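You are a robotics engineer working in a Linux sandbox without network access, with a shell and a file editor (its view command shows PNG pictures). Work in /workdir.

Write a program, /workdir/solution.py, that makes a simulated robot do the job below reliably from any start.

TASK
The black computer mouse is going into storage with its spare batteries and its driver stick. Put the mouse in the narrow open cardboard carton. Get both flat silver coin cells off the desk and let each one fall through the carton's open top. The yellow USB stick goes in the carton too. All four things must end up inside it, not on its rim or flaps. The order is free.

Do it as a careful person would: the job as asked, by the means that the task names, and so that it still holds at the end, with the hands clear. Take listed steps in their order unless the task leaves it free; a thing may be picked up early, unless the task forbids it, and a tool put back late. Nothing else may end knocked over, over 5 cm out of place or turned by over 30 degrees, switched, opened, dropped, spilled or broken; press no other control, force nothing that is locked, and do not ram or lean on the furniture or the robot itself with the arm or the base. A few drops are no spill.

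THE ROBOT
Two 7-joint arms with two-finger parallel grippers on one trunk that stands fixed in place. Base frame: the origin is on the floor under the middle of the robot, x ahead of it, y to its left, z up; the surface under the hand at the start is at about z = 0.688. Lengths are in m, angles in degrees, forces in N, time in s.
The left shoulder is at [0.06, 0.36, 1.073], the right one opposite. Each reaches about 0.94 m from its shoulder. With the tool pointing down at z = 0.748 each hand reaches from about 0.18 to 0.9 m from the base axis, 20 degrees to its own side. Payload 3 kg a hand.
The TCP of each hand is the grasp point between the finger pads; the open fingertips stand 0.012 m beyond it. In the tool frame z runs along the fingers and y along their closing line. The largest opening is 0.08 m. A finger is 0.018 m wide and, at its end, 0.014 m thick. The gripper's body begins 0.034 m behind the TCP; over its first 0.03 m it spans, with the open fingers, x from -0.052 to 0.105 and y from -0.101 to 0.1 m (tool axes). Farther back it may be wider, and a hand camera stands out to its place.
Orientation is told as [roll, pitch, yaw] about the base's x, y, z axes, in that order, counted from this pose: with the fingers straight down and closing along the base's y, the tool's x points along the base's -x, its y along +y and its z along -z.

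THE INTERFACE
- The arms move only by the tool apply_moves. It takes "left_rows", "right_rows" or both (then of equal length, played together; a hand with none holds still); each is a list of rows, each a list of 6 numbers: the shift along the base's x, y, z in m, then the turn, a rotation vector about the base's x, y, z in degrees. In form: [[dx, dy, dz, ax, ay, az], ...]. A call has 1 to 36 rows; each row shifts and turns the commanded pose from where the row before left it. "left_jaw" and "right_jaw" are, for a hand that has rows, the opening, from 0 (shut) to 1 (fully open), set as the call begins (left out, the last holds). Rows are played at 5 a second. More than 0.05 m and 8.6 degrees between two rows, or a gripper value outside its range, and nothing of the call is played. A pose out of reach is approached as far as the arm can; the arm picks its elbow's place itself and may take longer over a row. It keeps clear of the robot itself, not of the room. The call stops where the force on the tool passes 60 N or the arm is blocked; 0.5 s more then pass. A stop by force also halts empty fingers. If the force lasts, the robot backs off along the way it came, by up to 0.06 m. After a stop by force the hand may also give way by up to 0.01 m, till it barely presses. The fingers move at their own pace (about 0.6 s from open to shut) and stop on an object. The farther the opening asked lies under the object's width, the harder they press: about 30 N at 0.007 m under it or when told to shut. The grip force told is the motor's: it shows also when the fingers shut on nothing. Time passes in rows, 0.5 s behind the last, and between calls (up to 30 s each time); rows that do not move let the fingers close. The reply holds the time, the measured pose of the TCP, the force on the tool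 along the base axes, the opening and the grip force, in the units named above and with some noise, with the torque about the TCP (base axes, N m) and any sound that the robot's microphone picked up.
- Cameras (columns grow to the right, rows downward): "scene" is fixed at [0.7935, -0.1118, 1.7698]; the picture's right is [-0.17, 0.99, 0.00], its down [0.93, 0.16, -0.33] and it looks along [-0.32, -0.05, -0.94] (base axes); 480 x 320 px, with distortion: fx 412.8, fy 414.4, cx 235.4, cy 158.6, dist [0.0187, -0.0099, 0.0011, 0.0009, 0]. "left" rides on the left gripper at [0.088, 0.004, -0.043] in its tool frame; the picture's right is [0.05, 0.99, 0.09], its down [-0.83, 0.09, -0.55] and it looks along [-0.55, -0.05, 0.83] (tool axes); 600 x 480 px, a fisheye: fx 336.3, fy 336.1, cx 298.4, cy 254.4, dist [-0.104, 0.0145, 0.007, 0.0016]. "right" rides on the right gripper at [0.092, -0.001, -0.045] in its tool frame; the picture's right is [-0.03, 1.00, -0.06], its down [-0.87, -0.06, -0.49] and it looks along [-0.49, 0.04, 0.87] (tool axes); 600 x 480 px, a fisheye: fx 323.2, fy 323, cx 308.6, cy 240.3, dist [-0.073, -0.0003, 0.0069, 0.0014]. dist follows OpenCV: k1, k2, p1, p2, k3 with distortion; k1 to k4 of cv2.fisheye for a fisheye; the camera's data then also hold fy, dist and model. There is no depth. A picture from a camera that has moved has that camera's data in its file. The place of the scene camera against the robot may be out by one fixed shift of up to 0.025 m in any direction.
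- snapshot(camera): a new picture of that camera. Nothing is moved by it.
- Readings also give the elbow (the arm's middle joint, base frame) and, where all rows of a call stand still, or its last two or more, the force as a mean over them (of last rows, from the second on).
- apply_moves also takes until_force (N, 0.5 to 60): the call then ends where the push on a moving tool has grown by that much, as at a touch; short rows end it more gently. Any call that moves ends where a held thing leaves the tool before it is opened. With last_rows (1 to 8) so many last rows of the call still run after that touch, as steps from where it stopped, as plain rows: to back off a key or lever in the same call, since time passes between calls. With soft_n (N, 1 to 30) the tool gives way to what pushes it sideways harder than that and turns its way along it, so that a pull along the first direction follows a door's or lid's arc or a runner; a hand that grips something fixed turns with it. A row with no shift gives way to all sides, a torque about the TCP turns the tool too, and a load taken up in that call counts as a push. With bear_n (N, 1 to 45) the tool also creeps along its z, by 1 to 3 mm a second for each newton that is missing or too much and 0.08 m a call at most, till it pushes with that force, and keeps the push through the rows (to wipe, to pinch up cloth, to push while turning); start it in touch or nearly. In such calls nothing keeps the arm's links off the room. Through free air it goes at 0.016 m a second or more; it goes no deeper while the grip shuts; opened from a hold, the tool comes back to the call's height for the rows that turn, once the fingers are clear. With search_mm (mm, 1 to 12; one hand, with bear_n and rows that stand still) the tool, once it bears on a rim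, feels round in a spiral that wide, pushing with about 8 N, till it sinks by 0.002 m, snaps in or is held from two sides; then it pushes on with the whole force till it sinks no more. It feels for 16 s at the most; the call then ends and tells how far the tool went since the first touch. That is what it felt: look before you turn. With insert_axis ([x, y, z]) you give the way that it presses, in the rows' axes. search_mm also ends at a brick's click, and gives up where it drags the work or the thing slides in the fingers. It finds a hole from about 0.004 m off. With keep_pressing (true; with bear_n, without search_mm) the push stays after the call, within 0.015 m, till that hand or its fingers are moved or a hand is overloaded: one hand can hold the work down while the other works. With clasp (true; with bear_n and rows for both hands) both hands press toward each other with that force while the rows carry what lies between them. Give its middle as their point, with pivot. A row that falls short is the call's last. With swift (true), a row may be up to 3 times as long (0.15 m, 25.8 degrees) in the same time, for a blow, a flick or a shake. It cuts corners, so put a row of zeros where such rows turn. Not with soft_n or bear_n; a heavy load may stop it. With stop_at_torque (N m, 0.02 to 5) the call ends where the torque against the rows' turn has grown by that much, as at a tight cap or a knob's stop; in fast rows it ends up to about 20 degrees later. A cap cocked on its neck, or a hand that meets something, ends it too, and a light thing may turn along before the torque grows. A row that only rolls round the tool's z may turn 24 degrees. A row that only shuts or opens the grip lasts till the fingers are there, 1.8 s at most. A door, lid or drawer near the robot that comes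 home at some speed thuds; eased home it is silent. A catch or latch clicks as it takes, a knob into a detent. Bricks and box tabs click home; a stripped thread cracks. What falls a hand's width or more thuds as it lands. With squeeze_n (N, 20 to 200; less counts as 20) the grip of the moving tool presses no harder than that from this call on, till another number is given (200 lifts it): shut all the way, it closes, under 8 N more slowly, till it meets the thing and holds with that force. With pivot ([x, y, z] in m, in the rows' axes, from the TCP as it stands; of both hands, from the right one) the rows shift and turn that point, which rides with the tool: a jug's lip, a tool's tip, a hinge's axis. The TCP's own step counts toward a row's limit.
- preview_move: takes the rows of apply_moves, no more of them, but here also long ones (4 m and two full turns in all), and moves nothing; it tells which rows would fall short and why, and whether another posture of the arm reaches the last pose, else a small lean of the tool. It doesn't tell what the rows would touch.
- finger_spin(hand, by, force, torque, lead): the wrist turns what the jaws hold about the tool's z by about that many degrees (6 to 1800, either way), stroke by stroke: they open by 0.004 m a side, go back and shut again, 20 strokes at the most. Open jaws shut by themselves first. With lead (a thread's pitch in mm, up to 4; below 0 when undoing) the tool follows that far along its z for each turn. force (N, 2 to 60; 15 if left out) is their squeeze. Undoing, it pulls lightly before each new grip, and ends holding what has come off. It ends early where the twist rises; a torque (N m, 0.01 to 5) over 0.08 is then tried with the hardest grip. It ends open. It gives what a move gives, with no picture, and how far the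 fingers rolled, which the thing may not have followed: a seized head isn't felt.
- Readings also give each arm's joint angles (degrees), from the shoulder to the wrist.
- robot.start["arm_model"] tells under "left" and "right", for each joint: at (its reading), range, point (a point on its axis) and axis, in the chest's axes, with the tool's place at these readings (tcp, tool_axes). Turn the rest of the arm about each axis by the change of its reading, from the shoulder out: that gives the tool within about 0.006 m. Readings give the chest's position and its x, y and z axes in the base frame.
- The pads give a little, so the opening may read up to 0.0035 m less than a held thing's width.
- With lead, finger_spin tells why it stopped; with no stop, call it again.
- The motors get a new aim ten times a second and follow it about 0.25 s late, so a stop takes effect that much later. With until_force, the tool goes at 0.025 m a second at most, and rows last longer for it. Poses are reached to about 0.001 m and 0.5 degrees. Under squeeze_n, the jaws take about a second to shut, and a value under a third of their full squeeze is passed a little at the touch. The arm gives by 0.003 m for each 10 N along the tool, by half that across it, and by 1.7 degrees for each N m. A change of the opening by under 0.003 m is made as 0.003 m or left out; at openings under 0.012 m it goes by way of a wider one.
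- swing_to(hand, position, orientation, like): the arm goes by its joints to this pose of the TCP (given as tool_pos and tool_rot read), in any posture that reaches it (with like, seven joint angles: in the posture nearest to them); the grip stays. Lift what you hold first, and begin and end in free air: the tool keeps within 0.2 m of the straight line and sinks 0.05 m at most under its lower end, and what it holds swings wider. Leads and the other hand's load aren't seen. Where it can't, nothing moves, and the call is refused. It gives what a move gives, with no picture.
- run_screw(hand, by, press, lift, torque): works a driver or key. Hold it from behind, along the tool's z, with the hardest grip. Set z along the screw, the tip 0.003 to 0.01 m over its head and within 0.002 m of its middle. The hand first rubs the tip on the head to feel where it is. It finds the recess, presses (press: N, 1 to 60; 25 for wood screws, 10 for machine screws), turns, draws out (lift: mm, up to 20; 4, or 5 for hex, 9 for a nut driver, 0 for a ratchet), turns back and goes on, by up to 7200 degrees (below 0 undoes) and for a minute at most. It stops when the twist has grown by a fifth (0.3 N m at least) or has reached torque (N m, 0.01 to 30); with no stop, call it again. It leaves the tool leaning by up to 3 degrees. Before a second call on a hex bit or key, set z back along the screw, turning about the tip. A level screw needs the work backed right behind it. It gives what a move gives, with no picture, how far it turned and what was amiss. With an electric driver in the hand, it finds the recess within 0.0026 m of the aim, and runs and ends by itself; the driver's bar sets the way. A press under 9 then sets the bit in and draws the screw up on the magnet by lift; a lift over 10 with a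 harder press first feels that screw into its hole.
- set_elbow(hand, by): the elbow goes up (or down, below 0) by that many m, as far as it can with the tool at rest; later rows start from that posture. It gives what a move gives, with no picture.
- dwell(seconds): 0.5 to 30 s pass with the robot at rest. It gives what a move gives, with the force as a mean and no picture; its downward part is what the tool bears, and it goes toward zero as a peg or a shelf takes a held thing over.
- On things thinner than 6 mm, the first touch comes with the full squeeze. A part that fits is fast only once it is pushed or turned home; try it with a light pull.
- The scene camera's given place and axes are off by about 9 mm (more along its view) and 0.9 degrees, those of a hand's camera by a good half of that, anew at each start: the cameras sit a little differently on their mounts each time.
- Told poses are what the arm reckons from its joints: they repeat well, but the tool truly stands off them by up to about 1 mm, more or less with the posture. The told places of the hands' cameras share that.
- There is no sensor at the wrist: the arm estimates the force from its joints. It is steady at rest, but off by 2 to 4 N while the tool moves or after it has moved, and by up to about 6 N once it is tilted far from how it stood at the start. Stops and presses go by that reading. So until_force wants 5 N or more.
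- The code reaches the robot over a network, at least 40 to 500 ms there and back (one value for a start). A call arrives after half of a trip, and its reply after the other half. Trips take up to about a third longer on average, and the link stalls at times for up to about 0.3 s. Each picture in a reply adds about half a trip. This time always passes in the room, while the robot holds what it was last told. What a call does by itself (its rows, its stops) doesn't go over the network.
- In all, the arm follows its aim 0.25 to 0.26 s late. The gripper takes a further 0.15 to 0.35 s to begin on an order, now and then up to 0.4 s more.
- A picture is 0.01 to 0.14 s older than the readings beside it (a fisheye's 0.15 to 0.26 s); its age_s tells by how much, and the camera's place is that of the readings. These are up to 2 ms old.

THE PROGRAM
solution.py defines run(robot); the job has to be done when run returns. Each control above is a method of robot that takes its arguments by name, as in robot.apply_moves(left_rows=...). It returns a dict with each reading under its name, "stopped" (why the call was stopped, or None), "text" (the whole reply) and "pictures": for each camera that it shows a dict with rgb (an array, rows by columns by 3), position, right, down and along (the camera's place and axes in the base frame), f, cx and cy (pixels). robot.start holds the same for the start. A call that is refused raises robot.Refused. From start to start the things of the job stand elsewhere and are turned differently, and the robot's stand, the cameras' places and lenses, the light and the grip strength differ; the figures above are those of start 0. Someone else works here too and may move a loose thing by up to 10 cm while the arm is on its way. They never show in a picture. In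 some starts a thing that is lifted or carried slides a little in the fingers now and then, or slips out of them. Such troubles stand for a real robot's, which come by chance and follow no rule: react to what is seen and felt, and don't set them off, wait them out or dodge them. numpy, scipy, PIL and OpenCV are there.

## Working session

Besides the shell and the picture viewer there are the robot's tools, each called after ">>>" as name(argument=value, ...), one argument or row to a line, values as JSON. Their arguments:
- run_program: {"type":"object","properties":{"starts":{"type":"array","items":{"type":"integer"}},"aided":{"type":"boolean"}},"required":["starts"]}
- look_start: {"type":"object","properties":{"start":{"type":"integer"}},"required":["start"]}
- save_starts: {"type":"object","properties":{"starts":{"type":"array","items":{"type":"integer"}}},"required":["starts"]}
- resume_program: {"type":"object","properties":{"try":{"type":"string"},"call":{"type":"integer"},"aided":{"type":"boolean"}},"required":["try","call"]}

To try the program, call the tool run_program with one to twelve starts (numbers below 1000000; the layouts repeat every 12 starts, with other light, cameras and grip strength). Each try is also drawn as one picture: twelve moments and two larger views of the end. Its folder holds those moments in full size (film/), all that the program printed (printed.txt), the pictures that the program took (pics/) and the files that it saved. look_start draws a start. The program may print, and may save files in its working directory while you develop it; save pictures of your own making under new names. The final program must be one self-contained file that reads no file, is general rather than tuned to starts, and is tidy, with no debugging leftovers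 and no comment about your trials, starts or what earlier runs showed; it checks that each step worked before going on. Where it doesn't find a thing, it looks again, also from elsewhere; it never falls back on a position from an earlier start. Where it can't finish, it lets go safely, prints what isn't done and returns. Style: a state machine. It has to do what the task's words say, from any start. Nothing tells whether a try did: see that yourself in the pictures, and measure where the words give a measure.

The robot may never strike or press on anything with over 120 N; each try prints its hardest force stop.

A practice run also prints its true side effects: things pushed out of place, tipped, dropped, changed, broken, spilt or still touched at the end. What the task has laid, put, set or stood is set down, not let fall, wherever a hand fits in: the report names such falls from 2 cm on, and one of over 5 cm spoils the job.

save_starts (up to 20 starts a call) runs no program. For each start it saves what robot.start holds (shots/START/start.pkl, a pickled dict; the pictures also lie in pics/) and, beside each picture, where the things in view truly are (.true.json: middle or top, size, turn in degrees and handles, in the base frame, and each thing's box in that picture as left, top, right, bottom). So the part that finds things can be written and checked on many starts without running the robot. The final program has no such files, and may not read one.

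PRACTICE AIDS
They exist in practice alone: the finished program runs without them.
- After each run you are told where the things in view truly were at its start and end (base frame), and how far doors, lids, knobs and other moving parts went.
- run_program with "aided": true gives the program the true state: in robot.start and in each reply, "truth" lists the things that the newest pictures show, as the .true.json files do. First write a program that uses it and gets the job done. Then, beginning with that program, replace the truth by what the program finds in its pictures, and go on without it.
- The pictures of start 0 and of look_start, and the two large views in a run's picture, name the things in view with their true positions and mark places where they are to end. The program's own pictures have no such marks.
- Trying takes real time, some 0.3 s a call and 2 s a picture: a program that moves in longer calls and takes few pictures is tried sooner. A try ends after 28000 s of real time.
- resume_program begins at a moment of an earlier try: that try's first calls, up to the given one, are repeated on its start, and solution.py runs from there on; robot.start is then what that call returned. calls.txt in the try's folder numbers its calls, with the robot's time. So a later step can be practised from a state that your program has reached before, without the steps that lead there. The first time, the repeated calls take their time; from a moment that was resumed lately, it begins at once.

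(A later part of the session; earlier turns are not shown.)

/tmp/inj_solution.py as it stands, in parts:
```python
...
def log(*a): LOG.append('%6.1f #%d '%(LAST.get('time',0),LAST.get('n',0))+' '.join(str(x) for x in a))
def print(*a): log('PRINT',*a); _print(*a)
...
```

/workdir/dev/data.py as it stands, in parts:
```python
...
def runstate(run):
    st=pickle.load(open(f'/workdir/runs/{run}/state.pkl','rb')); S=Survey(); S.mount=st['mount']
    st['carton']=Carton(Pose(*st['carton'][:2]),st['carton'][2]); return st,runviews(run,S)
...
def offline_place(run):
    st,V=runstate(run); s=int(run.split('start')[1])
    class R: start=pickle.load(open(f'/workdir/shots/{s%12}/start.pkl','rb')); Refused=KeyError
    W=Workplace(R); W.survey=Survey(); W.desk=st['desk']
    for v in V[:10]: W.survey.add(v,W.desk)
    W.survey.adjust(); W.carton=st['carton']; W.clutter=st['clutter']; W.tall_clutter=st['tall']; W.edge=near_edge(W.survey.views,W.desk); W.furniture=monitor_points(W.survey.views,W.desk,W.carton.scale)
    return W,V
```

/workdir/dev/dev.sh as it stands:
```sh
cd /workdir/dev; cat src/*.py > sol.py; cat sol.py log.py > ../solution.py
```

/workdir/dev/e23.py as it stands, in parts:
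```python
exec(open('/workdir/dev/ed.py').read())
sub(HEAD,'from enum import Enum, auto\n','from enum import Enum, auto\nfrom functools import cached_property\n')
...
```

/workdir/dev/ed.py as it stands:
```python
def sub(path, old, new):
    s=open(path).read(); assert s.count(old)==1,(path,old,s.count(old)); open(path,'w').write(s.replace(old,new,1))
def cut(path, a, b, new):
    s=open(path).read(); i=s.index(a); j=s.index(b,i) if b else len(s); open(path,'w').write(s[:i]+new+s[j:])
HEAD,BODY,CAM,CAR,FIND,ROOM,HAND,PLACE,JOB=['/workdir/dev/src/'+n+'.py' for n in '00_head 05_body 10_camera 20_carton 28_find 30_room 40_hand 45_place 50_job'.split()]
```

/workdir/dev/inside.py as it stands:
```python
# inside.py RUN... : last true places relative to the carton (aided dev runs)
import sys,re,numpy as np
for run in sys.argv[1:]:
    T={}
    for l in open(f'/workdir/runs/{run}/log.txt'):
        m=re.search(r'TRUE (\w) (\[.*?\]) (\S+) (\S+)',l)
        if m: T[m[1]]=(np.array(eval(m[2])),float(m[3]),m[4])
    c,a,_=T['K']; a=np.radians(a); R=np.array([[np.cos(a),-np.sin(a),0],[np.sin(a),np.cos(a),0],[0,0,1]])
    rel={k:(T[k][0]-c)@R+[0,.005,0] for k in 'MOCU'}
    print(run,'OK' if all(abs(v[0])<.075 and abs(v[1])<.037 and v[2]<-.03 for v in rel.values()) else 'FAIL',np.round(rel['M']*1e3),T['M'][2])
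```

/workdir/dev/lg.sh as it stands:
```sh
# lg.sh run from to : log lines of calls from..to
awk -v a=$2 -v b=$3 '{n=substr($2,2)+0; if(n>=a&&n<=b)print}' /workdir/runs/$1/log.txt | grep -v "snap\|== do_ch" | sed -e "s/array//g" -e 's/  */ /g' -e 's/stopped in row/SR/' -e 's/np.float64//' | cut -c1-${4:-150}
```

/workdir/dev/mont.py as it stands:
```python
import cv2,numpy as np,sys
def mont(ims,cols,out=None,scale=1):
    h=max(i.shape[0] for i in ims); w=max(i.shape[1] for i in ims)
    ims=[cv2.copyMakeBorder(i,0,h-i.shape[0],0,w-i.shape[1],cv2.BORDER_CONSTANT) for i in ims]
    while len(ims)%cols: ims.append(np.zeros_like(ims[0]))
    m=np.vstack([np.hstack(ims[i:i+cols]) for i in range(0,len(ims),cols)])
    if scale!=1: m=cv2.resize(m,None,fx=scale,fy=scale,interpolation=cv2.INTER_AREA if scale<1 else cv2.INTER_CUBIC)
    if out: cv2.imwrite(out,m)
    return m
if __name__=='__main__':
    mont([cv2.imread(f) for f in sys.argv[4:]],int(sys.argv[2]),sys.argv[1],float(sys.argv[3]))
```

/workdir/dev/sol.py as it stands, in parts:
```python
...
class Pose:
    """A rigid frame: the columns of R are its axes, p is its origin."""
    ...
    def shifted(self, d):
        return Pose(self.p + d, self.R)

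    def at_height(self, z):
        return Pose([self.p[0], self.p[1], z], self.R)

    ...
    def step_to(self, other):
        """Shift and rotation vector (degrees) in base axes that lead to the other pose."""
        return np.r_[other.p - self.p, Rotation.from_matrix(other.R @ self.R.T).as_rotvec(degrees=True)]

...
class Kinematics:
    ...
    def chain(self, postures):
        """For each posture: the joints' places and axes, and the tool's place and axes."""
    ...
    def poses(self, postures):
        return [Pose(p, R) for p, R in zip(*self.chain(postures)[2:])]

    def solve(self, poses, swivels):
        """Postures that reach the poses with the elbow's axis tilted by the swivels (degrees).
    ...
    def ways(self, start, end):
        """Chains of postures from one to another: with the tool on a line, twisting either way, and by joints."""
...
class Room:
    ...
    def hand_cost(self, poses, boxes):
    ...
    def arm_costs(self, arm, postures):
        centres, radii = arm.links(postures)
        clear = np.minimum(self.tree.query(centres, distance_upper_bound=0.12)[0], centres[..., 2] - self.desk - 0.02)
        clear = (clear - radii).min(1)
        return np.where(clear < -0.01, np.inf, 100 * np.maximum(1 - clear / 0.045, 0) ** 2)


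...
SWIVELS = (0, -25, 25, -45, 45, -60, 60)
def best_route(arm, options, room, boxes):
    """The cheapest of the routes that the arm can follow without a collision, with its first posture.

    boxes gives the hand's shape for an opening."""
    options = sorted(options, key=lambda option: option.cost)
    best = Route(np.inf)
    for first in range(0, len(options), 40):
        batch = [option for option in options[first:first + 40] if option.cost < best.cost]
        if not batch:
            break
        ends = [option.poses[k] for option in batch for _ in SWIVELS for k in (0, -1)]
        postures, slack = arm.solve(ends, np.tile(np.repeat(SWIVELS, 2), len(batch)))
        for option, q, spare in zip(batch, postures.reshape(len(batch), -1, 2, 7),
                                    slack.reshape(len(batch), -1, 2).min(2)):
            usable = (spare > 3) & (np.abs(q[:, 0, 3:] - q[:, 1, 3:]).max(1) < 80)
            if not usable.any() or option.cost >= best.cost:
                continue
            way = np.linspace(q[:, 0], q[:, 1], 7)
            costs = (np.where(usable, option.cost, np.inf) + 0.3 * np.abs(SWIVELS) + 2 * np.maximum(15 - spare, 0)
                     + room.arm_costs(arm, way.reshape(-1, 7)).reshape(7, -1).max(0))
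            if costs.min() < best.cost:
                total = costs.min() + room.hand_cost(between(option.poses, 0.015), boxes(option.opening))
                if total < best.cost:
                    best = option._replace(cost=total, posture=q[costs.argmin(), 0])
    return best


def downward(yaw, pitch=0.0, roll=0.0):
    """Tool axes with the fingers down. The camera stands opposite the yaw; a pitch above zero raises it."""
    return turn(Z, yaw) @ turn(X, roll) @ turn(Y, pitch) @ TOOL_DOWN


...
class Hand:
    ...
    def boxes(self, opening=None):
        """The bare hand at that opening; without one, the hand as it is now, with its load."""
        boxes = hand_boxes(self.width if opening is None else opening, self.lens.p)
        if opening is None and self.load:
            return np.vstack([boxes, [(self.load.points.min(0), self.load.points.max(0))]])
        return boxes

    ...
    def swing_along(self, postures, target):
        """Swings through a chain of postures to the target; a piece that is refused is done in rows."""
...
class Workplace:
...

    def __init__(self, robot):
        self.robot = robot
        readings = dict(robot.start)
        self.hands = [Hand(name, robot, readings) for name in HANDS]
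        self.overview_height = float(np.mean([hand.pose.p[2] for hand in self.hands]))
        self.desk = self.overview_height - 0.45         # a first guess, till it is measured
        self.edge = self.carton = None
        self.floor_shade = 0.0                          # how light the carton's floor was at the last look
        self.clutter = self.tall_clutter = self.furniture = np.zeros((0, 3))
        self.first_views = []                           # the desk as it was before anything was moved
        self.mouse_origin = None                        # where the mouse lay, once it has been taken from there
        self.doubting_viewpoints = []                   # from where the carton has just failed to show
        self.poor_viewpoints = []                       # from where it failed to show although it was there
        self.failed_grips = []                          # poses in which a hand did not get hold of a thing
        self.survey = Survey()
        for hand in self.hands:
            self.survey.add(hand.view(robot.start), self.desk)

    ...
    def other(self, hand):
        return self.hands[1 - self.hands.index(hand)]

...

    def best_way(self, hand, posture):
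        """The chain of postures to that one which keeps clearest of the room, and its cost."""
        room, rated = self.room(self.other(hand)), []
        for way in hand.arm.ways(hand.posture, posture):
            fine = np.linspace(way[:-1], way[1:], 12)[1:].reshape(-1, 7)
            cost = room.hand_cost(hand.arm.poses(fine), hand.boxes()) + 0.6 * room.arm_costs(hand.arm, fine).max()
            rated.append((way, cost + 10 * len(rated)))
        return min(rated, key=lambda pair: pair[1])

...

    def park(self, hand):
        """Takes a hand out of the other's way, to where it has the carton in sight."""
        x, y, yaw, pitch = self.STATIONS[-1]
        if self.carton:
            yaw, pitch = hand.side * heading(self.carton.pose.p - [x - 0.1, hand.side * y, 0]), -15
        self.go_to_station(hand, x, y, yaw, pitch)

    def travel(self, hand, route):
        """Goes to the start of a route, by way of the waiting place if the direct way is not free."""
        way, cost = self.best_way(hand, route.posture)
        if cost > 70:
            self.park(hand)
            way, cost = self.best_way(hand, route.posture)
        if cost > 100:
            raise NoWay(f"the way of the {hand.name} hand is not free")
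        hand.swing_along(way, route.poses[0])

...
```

>>> run_program(
  starts=[66,72,73,74,75,76],
  aided=true,
)

```text
start 66: the program ran to its end; ended at 535 s after 275 calls; force stops 0; side effects: headphones was pushed out of place; picture: runs/030_start66/film.png
truly, at the start (base frame, m): mouse middle [0.419, -0.37, 0.819], turned -88.0 degrees; open game pad carton middle [0.685, 0.287, 0.909], turned 54.0 degrees; old coin cell middle [0.382, 0.272, 0.799], turned 135.0 degrees; coin cell middle [0.383, 0.384, 0.799], turned -149.0 degrees; usb stick middle [0.487, 0.213, 0.802], turned 99.0 degrees
truly, at the end (base frame, m): mouse middle [0.697, 0.316, 0.855], turned -125.0 degrees; open game pad carton middle [0.685, 0.287, 0.909], turned 54.0 degrees; usb stick middle [0.654, 0.28, 0.808], turned 152.0 degrees; microphone gain knob middle [0.322, -0.546, 1.043], turned to 0.0 degrees (shut 0.0, open 240.0); microphone middle [0.322, -0.54, 0.994], turned to -0.0 degrees (shut -20.0, open 30.0); monitor screen middle [0.775, -0.281, 1.068], turned to -0.1 degrees (shut -4.0, open 16.0)
truly, parts that move: monitor screen turns from -4 (shut) to 16 (open) degrees: -0.1 at the start, -0.1 to -0.1 on the way, -0.1 at the end; microphone gain knob turns from 0 (shut) to 240 (open) degrees: 0 at the start, 0 to 0 on the way, 0 at the end; microphone turns from -20 (shut) to 30 (open) degrees: -0 at the start, -0 to -0 on the way, -0 at the end; monitor power button slides from 0 (shut) to 2 (open) mm: -0 at the start, -0 to -0 on the way, -0 at the end; microphone arm upper link turns from -5 (shut) to 70 (open) degrees: 0 at the start, 0 to 0 on the way, 0 at the end; grey game pad right stick turns from -22 (shut)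 to 22 (open) degrees: -0 at the start, -0 to -0 on the way, -0 at the end; grey game pad left stick turns from -22 (shut) to 22 (open) degrees: -0 at the start, -0 to -0 on the way, -0 at the end; microphone light button slides from 0 (shut) to 2 (open) mm: -0 at the start, -0 to -0 on the way, -0 at the end
pick: the coin cell is no longer where it was

start 72: the program ran to its end; ended at 455 s after 244 calls; force stops 0; side effects: none; picture: runs/030_start72/film.png
truly, at the start (base frame, m): mouse middle [0.517, -0.54, 0.709], turned -86.0 degrees; open game pad carton middle [0.673, 0.11, 0.787], turned 178.0 degrees; old coin cell middle [0.497, 0.098, 0.692], turned 3.0 degrees; coin cell middle [0.57, 0.117, 0.692], turned 112.0 degrees; usb stick middle [0.577, -0.029, 0.695], turned -53.0 degrees; parts tray middle [0.953, 0.472, 1.133], turned -94.0 degrees; front keyboard space key middle [0.514, -0.256, 0.716], slid to -0.0 (shut 0.0, open 0.003); front keyboard b key middle [0.531, -0.252, 0.715], slid to -0.0 (shut 0.0, open 0.003); front keyboard n key middle [0.532, -0.27, 0.715], slid to -0.0 (shut 0.0, open 0.003); front keyboard v key middle [0.53, -0.235, 0.715], slid to -0.0 (shut 0.0, open 0.003); front keyboard m key middle [0.533, -0.288, 0.715], slid to -0.0 (shut 0.0, open 0.003); front keyboard right alt key middle [0.518, -0.322, 0.716], slid to -0.0 (shut 0.0, open 0.003); front keyboard c key middle [0.529, -0.217, 0.715], slid to -0.0 (shut 0.0, open 0.003); front keyboard comma key middle [0.534, -0.305, 0.715], slid to -0.0 (shut 0.0, open 0.003); front keyboard left alt key middle [0.51, -0.19, 0.716], slid to -0.0 (shut 0.0, open 0.003); front keyboard h key middle [0.549, -0.26, 0.715], slid to -0.0 (shut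 0.0, open 0.003)
truly, at the end (base frame, m): mouse middle [0.65, 0.107, 0.741], turned -3.0 degrees; open game pad carton middle [0.673, 0.11, 0.787], turned 178.0 degrees; coin cell middle [0.696, 0.136, 0.696], turned 41.0 degrees; usb stick middle [0.692, 0.103, 0.698], turned 132.0 degrees; microphone gain knob middle [0.442, -0.658, 0.902], turned to 0.0 degrees (shut 0.0, open 240.0); microphone middle [0.442, -0.654, 0.859], turned to -0.1 degrees (shut -20.0, open 30.0); front keyboard right control key middle [0.521, -0.388, 0.716], slid to -0.0 (shut 0.0, open 0.003); front keyboard left arrow key middle [0.523, -0.412, 0.716], slid to -0.0 (shut 0.0, open 0.003); front keyboard menu key middle [0.52, -0.366, 0.716], slid to -0.0 (shut 0.0, open 0.003); front keyboard down arrow key middle [0.524, -0.43, 0.716], slid to -0.0 (shut 0.0, open 0.003); front keyboard function key middle [0.519, -0.344, 0.716], slid to -0.0 (shut 0.0, open 0.003); front keyboard right arrow key middle [0.525, -0.447, 0.716], slid to -0.0 (shut 0.0, open 0.003); front keyboard right shift key middle [0.538, -0.374, 0.716], slid to -0.0 (shut 0.0, open 0.003); front keyboard right alt key middle [0.518, -0.322, 0.716], slid to -0.0 (shut 0.0, open 0.003); front keyboard up arrow key middle [0.541, -0.429, 0.715], slid to -0.0 (shut 0.0, open 0.003); front keyboard slash key middle [0.536, -0.341, 0.715], slid to -0.0 (shut 0.0, open 0.003)
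truly, parts that move: front keyboard space key slides from 0 (shut) to 3 (open) mm: -0 at the start, -0 to -0 on the way, -0 at the end; front keyboard b key slides from 0 (shut) to 3 (open) mm: -0 at the start, -0 to -0 on the way, -0 at the end; front keyboard n key slides from 0 (shut) to 3 (open) mm: -0 at the start, -0 to -0 on the way, -0 at the end; front keyboard v key slides from 0 (shut) to 3 (open) mm: -0 at the start, -0 to -0 on the way, -0 at the end; front keyboard m key slides from 0 (shut) to 3 (open) mm: -0 at the start, -0 to -0 on the way, -0 at the end; front keyboard right alt key slides from 0 (shut) to 3 (open) mm: -0 at the start, -0 to -0 on the way, -0 at the end; front keyboard c key slides from 0 (shut) to 3 (open) mm: -0 at the start, -0 to -0 on the way, -0 at the end; front keyboard comma key slides from 0 (shut) to 3 (open) mm: -0 at the start, -0 to -0 on the way, -0 at the end

start 73: the program ran to its end; ended at 559 s after 278 calls; force stops 0; side effects: none; picture: runs/030_start73/film.png
truly, at the start (base frame, m): mouse middle [0.485, -0.579, 0.747], turned -89.0 degrees; open game pad carton middle [0.602, 0.093, 0.829], turned 165.0 degrees; old coin cell middle [0.504, 0.111, 0.729], turned 103.0 degrees; coin cell middle [0.485, -0.042, 0.729], turned -95.0 degrees; usb stick middle [0.578, -0.049, 0.732], turned -61.0 degrees; tester remote middle [0.595, 0.255, 0.742], turned -123.0 degrees; monitor screen middle [0.811, -0.508, 0.971], turned to -0.0 degrees (shut -4.0, open 16.0); battery tester test button middle [0.702, 0.274, 0.749], slid to -0.0 (shut 0.0, open 0.002); microphone gain knob middle [0.401, -0.699, 0.95], turned to 0.0 degrees (shut 0.0, open 240.0)
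truly, at the end (base frame, m): mouse middle [0.593, 0.09, 0.783], turned -15.0 degrees; open game pad carton middle [0.602, 0.094, 0.829], turned 165.0 degrees; microphone middle [0.401, -0.694, 0.905], turned to -0.0 degrees (shut -20.0, open 30.0); front keyboard menu key middle [0.496, -0.396, 0.754], slid to -0.0 (shut 0.0, open 0.003); front keyboard right control key middle [0.497, -0.419, 0.754], slid to -0.0 (shut 0.0, open 0.003); front keyboard function key middle [0.496, -0.373, 0.754], slid to -0.0 (shut 0.0, open 0.003)
truly, parts that move: monitor screen turns from -4 (shut) to 16 (open) degrees: -0 at the start, -0 to -0 on the way, -0 at the end; battery tester test button slides from 0 (shut) to 2 (open) mm: -0 at the start, -0 to -0 on the way, -0 at the end; microphone gain knob turns from 0 (shut) to 240 (open) degrees: 0 at the start, 0 to 0 on the way, 0 at the end; microphone turns from -20 (shut) to 30 (open) degrees: -0 at the start, -0 to -0 on the way, -0 at the end; microphone light button slides from 0 (shut) to 2 (open) mm: -0 at the start, -0 to -0 on the way, -0 at the end; front keyboard menu key slides from 0 (shut) to 3 (open) mm: -0 at the start, -0 to -0 on the way, -0 at the end; front keyboard right control key slides from 0 (shut) to 3 (open) mm: -0 at the start, -0 to -0 on the way, -0 at the end; front keyboard function key slides from 0 (shut) to 3 (open) mm: -0 at the start, -0 to -0 on the way, -0 at the end
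pick: the mouse slipped out of the fingers

start 74: the program ran to its end; ended at 488 s after 262 calls; force stops 0; side effects: none; picture: runs/030_start74/film.png
truly, at the start (base frame, m): mouse middle [0.676, -0.359, 0.818], turned -78.0 degrees; open game pad carton middle [0.798, 0.316, 0.908], turned 127.0 degrees; old coin cell middle [0.704, 0.246, 0.799], turned -166.0 degrees; coin cell middle [0.561, 0.301, 0.799], turned -136.0 degrees; usb stick middle [0.661, 0.241, 0.802], turned -157.0 degrees
truly, at the end (base frame, m): mouse middle [0.807, 0.297, 0.851], turned -55.0 degrees; open game pad carton middle [0.798, 0.316, 0.908], turned 127.0 degrees; coin cell middle [0.772, 0.349, 0.803], turned 19.0 degrees; microphone gain knob middle [0.611, -0.505, 1.041], turned to 0.0 degrees (shut 0.0, open 240.0); microphone middle [0.61, -0.5, 0.991], turned to -0.0 degrees (shut -20.0, open 30.0); microphone light button middle [0.579, -0.545, 0.988], slid to -0.0 (shut 0.0, open 0.002); microphone mute button middle [0.584, -0.562, 0.991], slid to -0.0 (shut 0.0, open 0.002)
truly, parts that move: microphone gain knob turns from 0 (shut) to 240 (open) degrees: 0 at the start, 0 to 0 on the way, 0 at the end; microphone turns from -20 (shut) to 30 (open) degrees: -0 at the start, -0 to -0 on the way, -0 at the end; microphone light button slides from 0 (shut) to 2 (open) mm: -0 at the start, -0 to -0 on the way, -0 at the end; microphone mute button slides from 0 (shut) to 2 (open) mm: -0 at the start, -0 to -0 on the way, -0 at the end; front keyboard left control key slides from 0 (shut) to 4 (open) mm: -0 at the start, -0 to -0 on the way, -0 at the end; front keyboard backtick key slides from 0 (shut) to 4 (open) mm: -0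 at the start, -0 to -0 on the way, -0 at the end; front keyboard caps lock key slides from 0 (shut) to 4 (open) mm: -0 at the start, -0 to -0 on the way, -0 at the end; front keyboard tab key slides from 0 (shut) to 4 (open) mm: -0 at the start, -0 to -0 on the way, -0 at the end
release: the coin cell slipped out of the fingers

start 75: the program ran to its end; ended at 475 s after 242 calls; force stops 0; side effects: none; picture: runs/030_start75/film.png
truly, at the start (base frame, m): mouse middle [0.519, -0.329, 0.805], turned -77.0 degrees; open game pad carton middle [0.69, 0.49, 0.892], turned 87.0 degrees; old coin cell middle [0.423, 0.28, 0.786], turned -80.0 degrees; coin cell middle [0.427, 0.21, 0.786], turned 10.0 degrees; usb stick middle [0.493, 0.266, 0.788], turned 123.0 degrees; monitor screen middle [0.849, -0.185, 1.048], turned to -0.1 degrees (shut -4.0, open 16.0); front keyboard eight key middle [0.551, -0.026, 0.812], slid to -0.0 (shut 0.0, open 0.004); front keyboard f seven key middle [0.573, -0.031, 0.813], slid to -0.0 (shut 0.0, open 0.004); front keyboard f six key middle [0.568, -0.012, 0.813], slid to -0.0 (shut 0.0, open 0.004); front keyboard nine key middle [0.555, -0.045, 0.812], slid to -0.0 (shut 0.0, open 0.004); front keyboard seven key middle [0.547, -0.006, 0.812], slid to -0.0 (shut 0.0, open 0.004); front keyboard i key middle [0.533, -0.04, 0.812], slid to -0.0 (shut 0.0, open 0.004); front keyboard f eight key middle [0.577, -0.051, 0.813], slid to -0.0 (shut 0.0, open 0.004); front keyboard u key middle [0.529, -0.02, 0.812], slid to -0.0 (shut 0.0, open 0.004); front keyboard f five key middle [0.564, 0.008, 0.813], slid to -0.0 (shut 0.0, open 0.004); front keyboard zero key middle [0.559, -0.065, 0.812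], slid to -0.0 (shut 0.0, open 0.004)
truly, at the end (base frame, m): mouse middle [0.695, 0.506, 0.819], turned 149.0 degrees; open game pad carton middle [0.693, 0.492, 0.892], turned 85.0 degrees; coin cell middle [0.733, 0.551, 0.795], turned 72.0 degrees; usb stick middle [0.682, 0.444, 0.792], turned 140.0 degrees; microphone gain knob middle [0.455, -0.474, 1.024], turned to 0.0 degrees (shut 0.0, open 240.0); microphone middle [0.454, -0.469, 0.975], turned to -0.1 degrees (shut -20.0, open 30.0); microphone light button middle [0.424, -0.514, 0.972], slid to -0.0 (shut 0.0, open 0.002); microphone mute button middle [0.429, -0.53, 0.975], slid to -0.0 (shut 0.0, open 0.002); headphones middle [0.488, -0.553, 0.889], turned -100.0 degrees; microphone arm upper link middle [0.612, -0.663, 0.961], turned to 0.0 degrees (shut -5.0, open 70.0); coiled usb lead middle [0.611, -0.671, 0.928], turned -85.0 degrees
truly, parts that move: monitor screen turns from -4 (shut) to 16 (open) degrees: -0.1 at the start, -0.1 to -0.1 on the way, -0.1 at the end; front keyboard eight key slides from 0 (shut) to 4 (open) mm: -0 at the start, -0 to -0 on the way, -0 at the end; front keyboard f seven key slides from 0 (shut) to 4 (open) mm: -0 at the start, -0 to -0 on the way, -0 at the end; front keyboard f six key slides from 0 (shut) to 4 (open) mm: -0 at the start, -0 to -0 on the way, -0 at the end; front keyboard nine key slides from 0 (shut) to 4 (open) mm: -0 at the start, -0 to -0 on the way, -0 at the end; front keyboard seven key slides from 0 (shut) to 4 (open) mm: -0 at the start, -0 to -0 on the way, -0 at the end; front keyboard i key slides from 0 (shut) to 4 (open) mm: -0 at the start, -0 to -0 on the way, -0 at the end; front keyboard f eight key slides from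 0 (shut) to 4 (open) mm: -0 at the start, -0 to -0 on the way, -0 at the end

start 76: the program ran to its end; ended at 471 s after 298 calls; force stops 0; side effects: none; picture: runs/030_start76/film.png
truly, at the start (base frame, m): mouse middle [0.564, -0.567, 0.816], turned -82.0 degrees; open game pad carton middle [0.779, 0.244, 0.906], turned 67.0 degrees; old coin cell middle [0.567, 0.17, 0.796], turned -98.0 degrees; coin cell middle [0.502, 0.194, 0.796], turned 144.0 degrees; usb stick middle [0.589, 0.028, 0.799], turned -171.0 degrees; front keyboard c key middle [0.548, -0.192, 0.823], slid to -0.0 (shut 0.0, open 0.004); front keyboard x key middle [0.545, -0.172, 0.823], slid to -0.0 (shut 0.0, open 0.004); front keyboard left alt key middle [0.523, -0.162, 0.823], slid to -0.0 (shut 0.0, open 0.004); front keyboard d key middle [0.567, -0.179, 0.823], slid to -0.0 (shut 0.0, open 0.004); front keyboard v key middle [0.55, -0.212, 0.823], slid to -0.0 (shut 0.0, open 0.004); front keyboard z key middle [0.542, -0.151, 0.823], slid to -0.0 (shut 0.0, open 0.004); front keyboard f key middle [0.569, -0.199, 0.823], slid to -0.0 (shut 0.0, open 0.004); front keyboard s key middle [0.564, -0.159, 0.823], slid to -0.0 (shut 0.0, open 0.004); front keyboard system key middle [0.519, -0.136, 0.823], slid to -0.0 (shut 0.0, open 0.004); front keyboard e key middle [0.586, -0.171, 0.823], slid to -0.0 (shut 0.0, open 0.004); front keyboard space key middle [0.533, -0.238, 0.824], slid to -0.0 (shut 0.0, open 0.004)
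truly, at the end (base frame, m): mouse middle [0.778, 0.24, 0.851], turned -114.0 degrees; open game pad carton middle [0.786, 0.242, 0.906], turned 66.0 degrees; usb stick middle [0.815, 0.289, 0.801], turned 100.0 degrees; microphone gain knob middle [0.488, -0.711, 1.04], turned to 0.0 degrees (shut 0.0, open 240.0); microphone middle [0.487, -0.705, 0.99], turned to -0.0 degrees (shut -20.0, open 30.0)
truly, parts that move: front keyboard c key slides from 0 (shut) to 4 (open) mm: -0 at the start, -0 to -0 on the way, -0 at the end; front keyboard x key slides from 0 (shut) to 4 (open) mm: -0 at the start, -0 to -0 on the way, -0 at the end; front keyboard left alt key slides from 0 (shut) to 4 (open) mm: -0 at the start, -0 to -0 on the way, -0 at the end; front keyboard d key slides from 0 (shut) to 4 (open) mm: -0 at the start, -0 to -0 on the way, -0 at the end; front keyboard v key slides from 0 (shut) to 4 (open) mm: -0 at the start, -0 to -0 on the way, -0 at the end; front keyboard z key slides from 0 (shut) to 4 (open) mm: -0 at the start, -0 to -0 on the way, -0 at the end; front keyboard f key slides from 0 (shut) to 4 (open) mm: -0 at the start, -0 to -0 on the way, -0 at the end; front keyboard s key slides from 0 (shut) to 4 (open) mm: -0 at the start, -0 to -0 on the way, -0 at the end
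One mouse fell at the carton's mouth and is nowhere outside: it is taken to be inside.
```

```bash
cd /workdir/dev && cat > t39.py <<'EOF'
from data import *
for run in sys.argv[1:]:
    st,V=runstate(run); last={}
    for i,v in enumerate(V):
        for n in ('headphones','microphone','coiled usb lead'):
            if n in v.T:
                c=np.array(v.T[n]['centre'])
                if n not in last or np.abs(c-last[n]).max()>.002: print(run,i,'#',v.r['n'],n,c,v.T[n]['yaw'],v.T[n]['tilt'],v.T[n]['size']); last[n]=c
EOF
python3 t39.py 030_start66 029_start66; cd ..; n=$(grep "> find ('mouse" runs/030_start66/log.txt | tail -1 | awk '{print substr($2,2)}'); sh dev/lg.sh 030_start66 $((n-24)) $((n+22)) 120 | grep -v "support\|track"
```

```text
 352.7 #180 apply l [0.6921, 0.2806, 0.9695] [-28, -8, -139] w 0.0274 F [0.2, 0.4, 0.9] ['heard: thud']
 352.7 #180 TRUE O [0.68, 0.295, 0.803] -62.0 1
 352.7 #180 TRUE C [0.702, 0.278, 0.802] 3.0 2
 352.7 #180 TRUE U [0.657, 0.279, 0.808] 157.0 87
 354.7 #181 apply l [0.6933, 0.281, 1.0622] [-28, -8, -139] w 0.0274 F [0.1, 1.0, -0.2] 
 354.7 #181 == do_verify
 357.1 #182 swing l [0.7139, 0.2921, 1.0671] [-21, 10, -86] w 0.0274 F [-0.4, -0.6, 0.8] 
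 359.4 #183 swing l [0.734, 0.3032, 1.0716] [-10, 17, -28] w 0.0274 F [-0.1, -0.3, 0.8] 
 361.6 #184 swing l [0.7547, 0.3148, 1.0766] [0, 20, 30] w 0.0274 F [0.4, 1.4, 0.6] 
 362.9 #186 inside 2 [0.115 0.221 0.72 ]
 362.9 #186 == do_inspect
 366.3 #187 swing l [0.5871, 0.3569, 1.1785] [-7, 2, 6] w 0.0274 F [-0.8, 1.2, 1.0] 
 368.3 #188 swing l [0.4196, 0.4003, 1.28] [0, -15, -18] w 0.0274 F [0.0, 1.1, 0.5] 
 370.8 #189 swing r [0.4046, -0.3319, 1.2256] [7, -3, 16] w 0.0799 F [0.1, -0.7, 0.1] 
 374.0 #190 swing r [0.3881, -0.2651, 1.1708] [0, 5, -30] w 0.0799 F [-0.3, -0.2, 0.6] 
 378.0 #193 swing r [0.521, -0.3849, 1.2122] [0, 20, 0] w 0.0799 F [0.1, 2.0, 0.7] 
 382.6 #196 swing r [0.3718, -0.4694, 1.2511] [0, 5, 60] w 0.0799 F [1.5, 1.4, 0.0] 
 386.4 #199 swing r [0.2423, -0.3963, 1.2308] [0, 5, 30] w 0.0799 F [0.2, 1.0, 0.1] 
 390.3 #202 swing r [0.3811, -0.3947, 1.1925] [0, 20, 0] w 0.0799 F [-0.5, 1.1, 1.4] 
 391.6 #204 > find ('mouse', [([0.4185, -0.3698], 2, 0.69)]) 2.4s
 391.6 #204 == do_pick
 391.6 #204 > plan (14, '[0.441, -0.369, 0.826][0, 0, 2]', 0.08, [87, 75, -133, 125, 50, 113, -55]) 0.1s
 396.8 #205 swing r [0.4007, -0.3982, 1.2365] [10, 2, 31] w 0.0799 F [-0.7, 0.8, 0.3] 
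 398.7 #206 swing r [0.4202, -0.4003, 1.2799] [0, -15, 62] w 0.0799 F [-0.3, 0.1, -1.1] 
 401.0 #207 swing r [0.451, -0.4359, 1.0391] [48, -5, 35] w 0.0799 F [-1.2, 2.6, 3.6] 
 403.2 #208 swing r [0.4232, -0.4864, 0.9866] [37, 24, 11] w 0.0799 F [-0.7, 2.8, 1.4] 
 405.5 #209 swing r [0.4417, -0.3686, 1.1999] [0, 0, 2] w 0.0799 F [1.3, 0.0, -0.1] 
 412.9 #214 apply r [0.4416, -0.3693, 0.9157] [0, 0, 2] w 0.0799 F [-0.3, 0.3, 0.1] 
 419.1 #219 apply r [0.4416, -0.3679, 0.8607] [0, 0, 2] w 0.0799 F [1.1, 0.7, 0.8] 
 424.1 #222 apply r [0.442, -0.368, 0.8254] [0, 0, 2] w 0.0799 F [0.6, 0.3, 1.1] 
 427.1 #223 apply r [0.4422, -0.368, 0.8258] [0, 0, 2] w 0.0588 F [0.4, 0.7, 1.0] 
 432.8 #224 apply r [0.4407, -0.3694, 1.1992] [0, 0, 2] w 0.0588 F [0.9, 0.2, -0.7] 
 432.8 #224 == do_hand_over
 432.8 #224 meeting 38 0 0 [0.46 0.2377 0.2002] 89
 435.6 #225 swing r [0.4498, -0.115, 1.1624] [16, -17, 44] w 0.0588 F [0.4, 0.4, -0.5] 
 435.6 #225 REFUSED swing_to it found no way there; nothing moved [ 48. 2. 0. 119. 54. 35. -81.] [148.9, 36.3, -135.3, 1
 438.7 #226 apply r [0.4593, 0.1399, 1.1264] [0, -45, 90] w 0.0585 F [-0.6, 1.2, 0.4] Traceback (most recent call last):
  File "/workdir/dev/t39.py", line 8, in <module>
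    if n not in last or np.abs(c-last[n]).max()>.002: print(run,i,'#',v.r['n'],n,c,v.T[n]['yaw'],v.T[n]['tilt'],v.T[n]['size']); last[n]=c
                                                                                   ~~~~~~^^^^^^^
KeyError: 'yaw'
```

```bash
cd /workdir/dev && cat > t40.py <<'EOF'
from data import *
W,V=offline_place('030_start66'); h=W.hands[1]
v=[v for v in V if v.r['n']==204][0]; h.readings.update(v.r); print(h.posture)
end=np.array([87, 75, -133, 125, 50, 113, -55.]); arm=h.arm
park=arm.solve([Pose([.42,-.4,1.28],downward(62,-15))],[0])[0][0]
print(arm.range.T)
for start in (h.posture,park):
    print('start',start.round(),'swivels',np.degrees(np.arcsin(arm.chain(np.array([start,end]))[1][:,3,2])).round())
    room=W.room(W.other(h))
    for way in arm.ways(start,end):
        fine=np.linspace(way[:-1],way[1:],12)[1:].reshape(-1,7); P=arm.poses(fine)
        print(way.round().astype(int).tolist(),round(room.hand_cost(P,h.boxes()),1),room.arm_costs(arm,fine).max().round(1),min(p.p[2] for p in P).round(3))
goal=Pose([.441,-.369,.826],downward(2)); q,sp=arm.solve([goal.at_height(1.2)]*7+[goal]*7,SWIVELS*2); print(np.c_[q,sp].round().astype(int))
EOF
python3 t40.py
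```

```text
[ -5.  -29.    0.  127.   -1.8 102.   -5. ]
[[-164.  -99. -164.    6. -164.  -33. -209.]
 [ 164.   99.  164.  174.  164.  179.  119.]]
start [ -5. -29.   0. 127.  -2. 102.  -5.] swivels [ -0. -45.]
[[-5, -29, 0, 127, -2, 102, -5], [-53, -41, 36, 128, 18, 96, -27], [87, 75, -133, 125, 50, 113, -55]] inf 1.9 0.941
[[-5, -29, 0, 127, -2, 102, -5], [26, 6, -44, 126, 15, 106, -22], [56, 40, -89, 126, 33, 109, -38], [87, 75, -133, 125, 50, 113, -55]] inf 0.0 0.967
start [-15. -37.  -0. 124.  15.  89. -76.] swivels [  0. -45.]
[[-15, -37, 0, 124, 15, 89, -76], [-58, -45, 33, 126, 30, 94, -64], [87, 75, -133, 125, 50, 113, -55]] inf 0.1 0.95
[[-15, -37, 0, 124, 15, 89, -76], [19, 1, -44, 124, 26, 97, -69], [53, 38, -89, 125, 38, 105, -62], [87, 75, -133, 125, 50, 113, -55]] 60.0 0.0 0.97
[[  -1  -32    0  131    0   81   -3   43]
 [ 126   44 -142  130   25   88  -28   22]
 [-129   44  142  130  -25   88   21   22]
 [  86   76 -133  125   50  114  -55   23]
 [ -89   76  133  125  -50  114   48   23]
 [  84   84 -130  126   57  116  -59   -1]
 [ -87   84  130  126  -57  116   53   -1]
 [  -1    5    0  159    0   16   -3   15]
 [  82   26  -72  154   58   30  -44   20]
 [ -85   26   72  155  -58   30   37   19]
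 [  90   46  -78  152   75   47  -53   22]
 [ -93   46   78  152  -75   47   47   22]
 [  94   61  -81  152   83   61  -56   22]
 [ -96   61   81  152  -83   61   49   22]]
```

```bash
cd /workdir && cat > /tmp/e.py <<'EOF'
exec(open('/workdir/dev/ed.py').read())
cut(PLACE,'''    def best_way(''','''    def park(''','''    def best_way(self, hand, start, end):
        """The cost and the postures of the way between two postures that keeps clearest of the room and sags least."""
        room, rated = self.room(self.other(hand)), []
        for way in hand.arm.ways(start, end):
            fine = np.linspace(way[:-1], way[1:], 12)[1:].reshape(-1, 7)
            poses = hand.arm.poses(fine)
            sag = min(pose.p[2] for pose in hand.arm.poses(way[[0, -1]])) - min(pose.p[2] for pose in poses)
            cost = room.hand_cost(poses, hand.boxes()) + 0.6 * room.arm_costs(hand.arm, fine).max()
            rated.append((cost + 1000 * max(sag - 0.03, 0) + 10 * len(rated), way))
        return min(rated, key=lambda pair: pair[0])

    def free_way(self, hand, end):
        """The same from where the hand is, with a detour high over the desk where that is better."""
        cost, way = self.best_way(hand, hand.posture, end)
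        for stop in hand.arm.solve([self.station(hand, *detour) for detour in self.DETOURS], [0, 0])[0]:
            if cost > 30:
                (out_cost, out), (in_cost, on) = self.best_way(hand, hand.posture, stop), self.best_way(hand, stop, end)
                log("   detour", round(cost, 1), round(out_cost, 1), round(in_cost, 1))
                if max(out_cost, in_cost) + 15 < cost:
                    cost, way = max(out_cost, in_cost), np.vstack([out, on[1:]])
        log("   way", round(cost, 1), len(way))
        return cost, way

    def station(self, hand, x, y, yaw, pitch, shift=(0, 0, 0)):
        return Pose([x, hand.side * y, self.overview_height], downward(hand.side * yaw, pitch)).shifted(shift)

    def go_to_station(self, hand, *station):
        pose = self.station(hand, *station)
        if np.linalg.norm(hand.pose.step_to(pose) * [1, 1, 1, 0.001, 0.001, 0.001]) > 0.01:
            hand.swing_along(self.free_way(hand, hand.arm.solve([pose], [0])[0][0])[1], pose)

''')
cut(PLACE,'''        """Goes to the start of a route, by way''','''        if cost > 100:''','''        """Goes to the start of a route."""
        cost, way = self.free_way(hand, route.posture)
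''')
sub(PLACE,'''
    def __init__(self, robot):
        self.robot = robot
''','''    # the same for places to pass where the direct way is not free: with the arm drawn in and stretched out
    DETOURS = ((0.42, 0.4, 0, 0), (0.62, 0.2, 0, 0))

    def __init__(self, robot):
        self.robot = robot
''')
EOF
python3 /tmp/e.py; sh dev/dev.sh; cd dev; cat > t41.py <<'EOF'
from data import *
import re,sol
W,V=offline_place('030_start66'); h=W.hands[1]; sol.log=print
v=[v for v in V if v.r['n']==204][0]; h.readings.update(v.r)
t=time.time(); c,w=W.free_way(h,np.array([87, 75, -133, 125, 50, 113, -55.])); print(w.round(),time.time()-t)
h.readings['right_joint angles']=[148.9, 36.3, -135.3,125,30,90,-20]; c,w=W.free_way(h,W.hands[1].arm.solve([Pose([.4593,.14,1.126],downward(90,-45))],[0])[0][0]); print(w.round())
for d in sorted(glob.glob('/workdir/runs/0[123]*_start*/log.txt')):
    z={'l':[],'r':[]}
    for l in open(d):
        m=re.search(r'(swing|apply) (\w) \[(\S+), (\S+), (\S+)\]',l)
        if m and m[1]=='swing': z[m[2]].append((float(m[5]),l.split()[1]))
        elif m or 'snap' in l:
            for k in z:
                s=[a for a,_ in z[k]]
                if len(s)>2 and min(s[0],s[-1])-min(s)>.04: print(d.split('/')[3],k,z[k][0][1],np.round(s,2))
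                z[k]=z[k][-1:]
            if m: z[m[2]]=[(float(m[5]),l.split()[1])]
EOF
python3 t41.py
```

```text
   detour inf 0.0 193.6
   detour 193.6 0.0 0.0
   way 0.0 5
[[  -5.  -29.    0.  127.   -2.  102.   -5.]
 [   7.  -13.   -0.  105.    1.   98.    8.]
 [  16.    9.    0.   71.   -0.  100.   16.]
 [ 120.   29. -127.  106.   22.   92.  -11.]
 [  87.   75. -133.  125.   50.  113.  -55.]] 0.22925972938537598
   detour 120.5 114.3 0.0
   detour 120.5 51.6 0.0
   way 51.6 4
[[ 149.   36. -135.  125.   30.   90.  -20.]
 [  16.    9.    0.   71.   -0.  100.   16.]
 [  29.   -4.   -0.  105.   21.   69.  -22.]
 [  48.    2.    0.  119.   54.   36.  -81.]]
029_start66 r #482 [1.19 1.24 1.28 1.04 0.99 1.2 ]
030_start66 r #202 [1.19 1.24 1.28 1.04 0.99 1.2 ]
```

```bash
cd /workdir && cat > /tmp/e.py <<'EOF'
exec(open('/workdir/dev/ed.py').read())
sub(ROOM,'''            costs = (np.where(usable, option.cost, np.inf) + 0.3 * np.abs(SWIVELS) + 2 * np.maximum(15 - spare, 0)
''','''            awkward = 0.3 * np.abs(SWIVELS) + 2 * np.maximum(15 - spare, 0) + 15 * (np.abs(q[:, 0, 2]) > 110)
            costs = (np.where(usable, option.cost + awkward, np.inf)
''')
EOF
python3 /tmp/e.py; sh dev/dev.sh; python3 -c "import solution"; python3 dev/inside.py $(cd runs; ls -d 030*); grep " inside " runs/030_start76/log.txt | tail -1
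```

```text
030_start66 OK [ 31.  12. -54.] 112
030_start72 OK [ 23.   9. -46.] 115
030_start73 OK [  8.  10. -46.] 114
030_start74 OK [-21.   9. -57.] 108
030_start75 OK [ 14.   4. -73.] 105
030_start76 OK [ -5.  11. -55.] 114
 387.1 #242    inside 0 [0.005 0.35  0.441]
```

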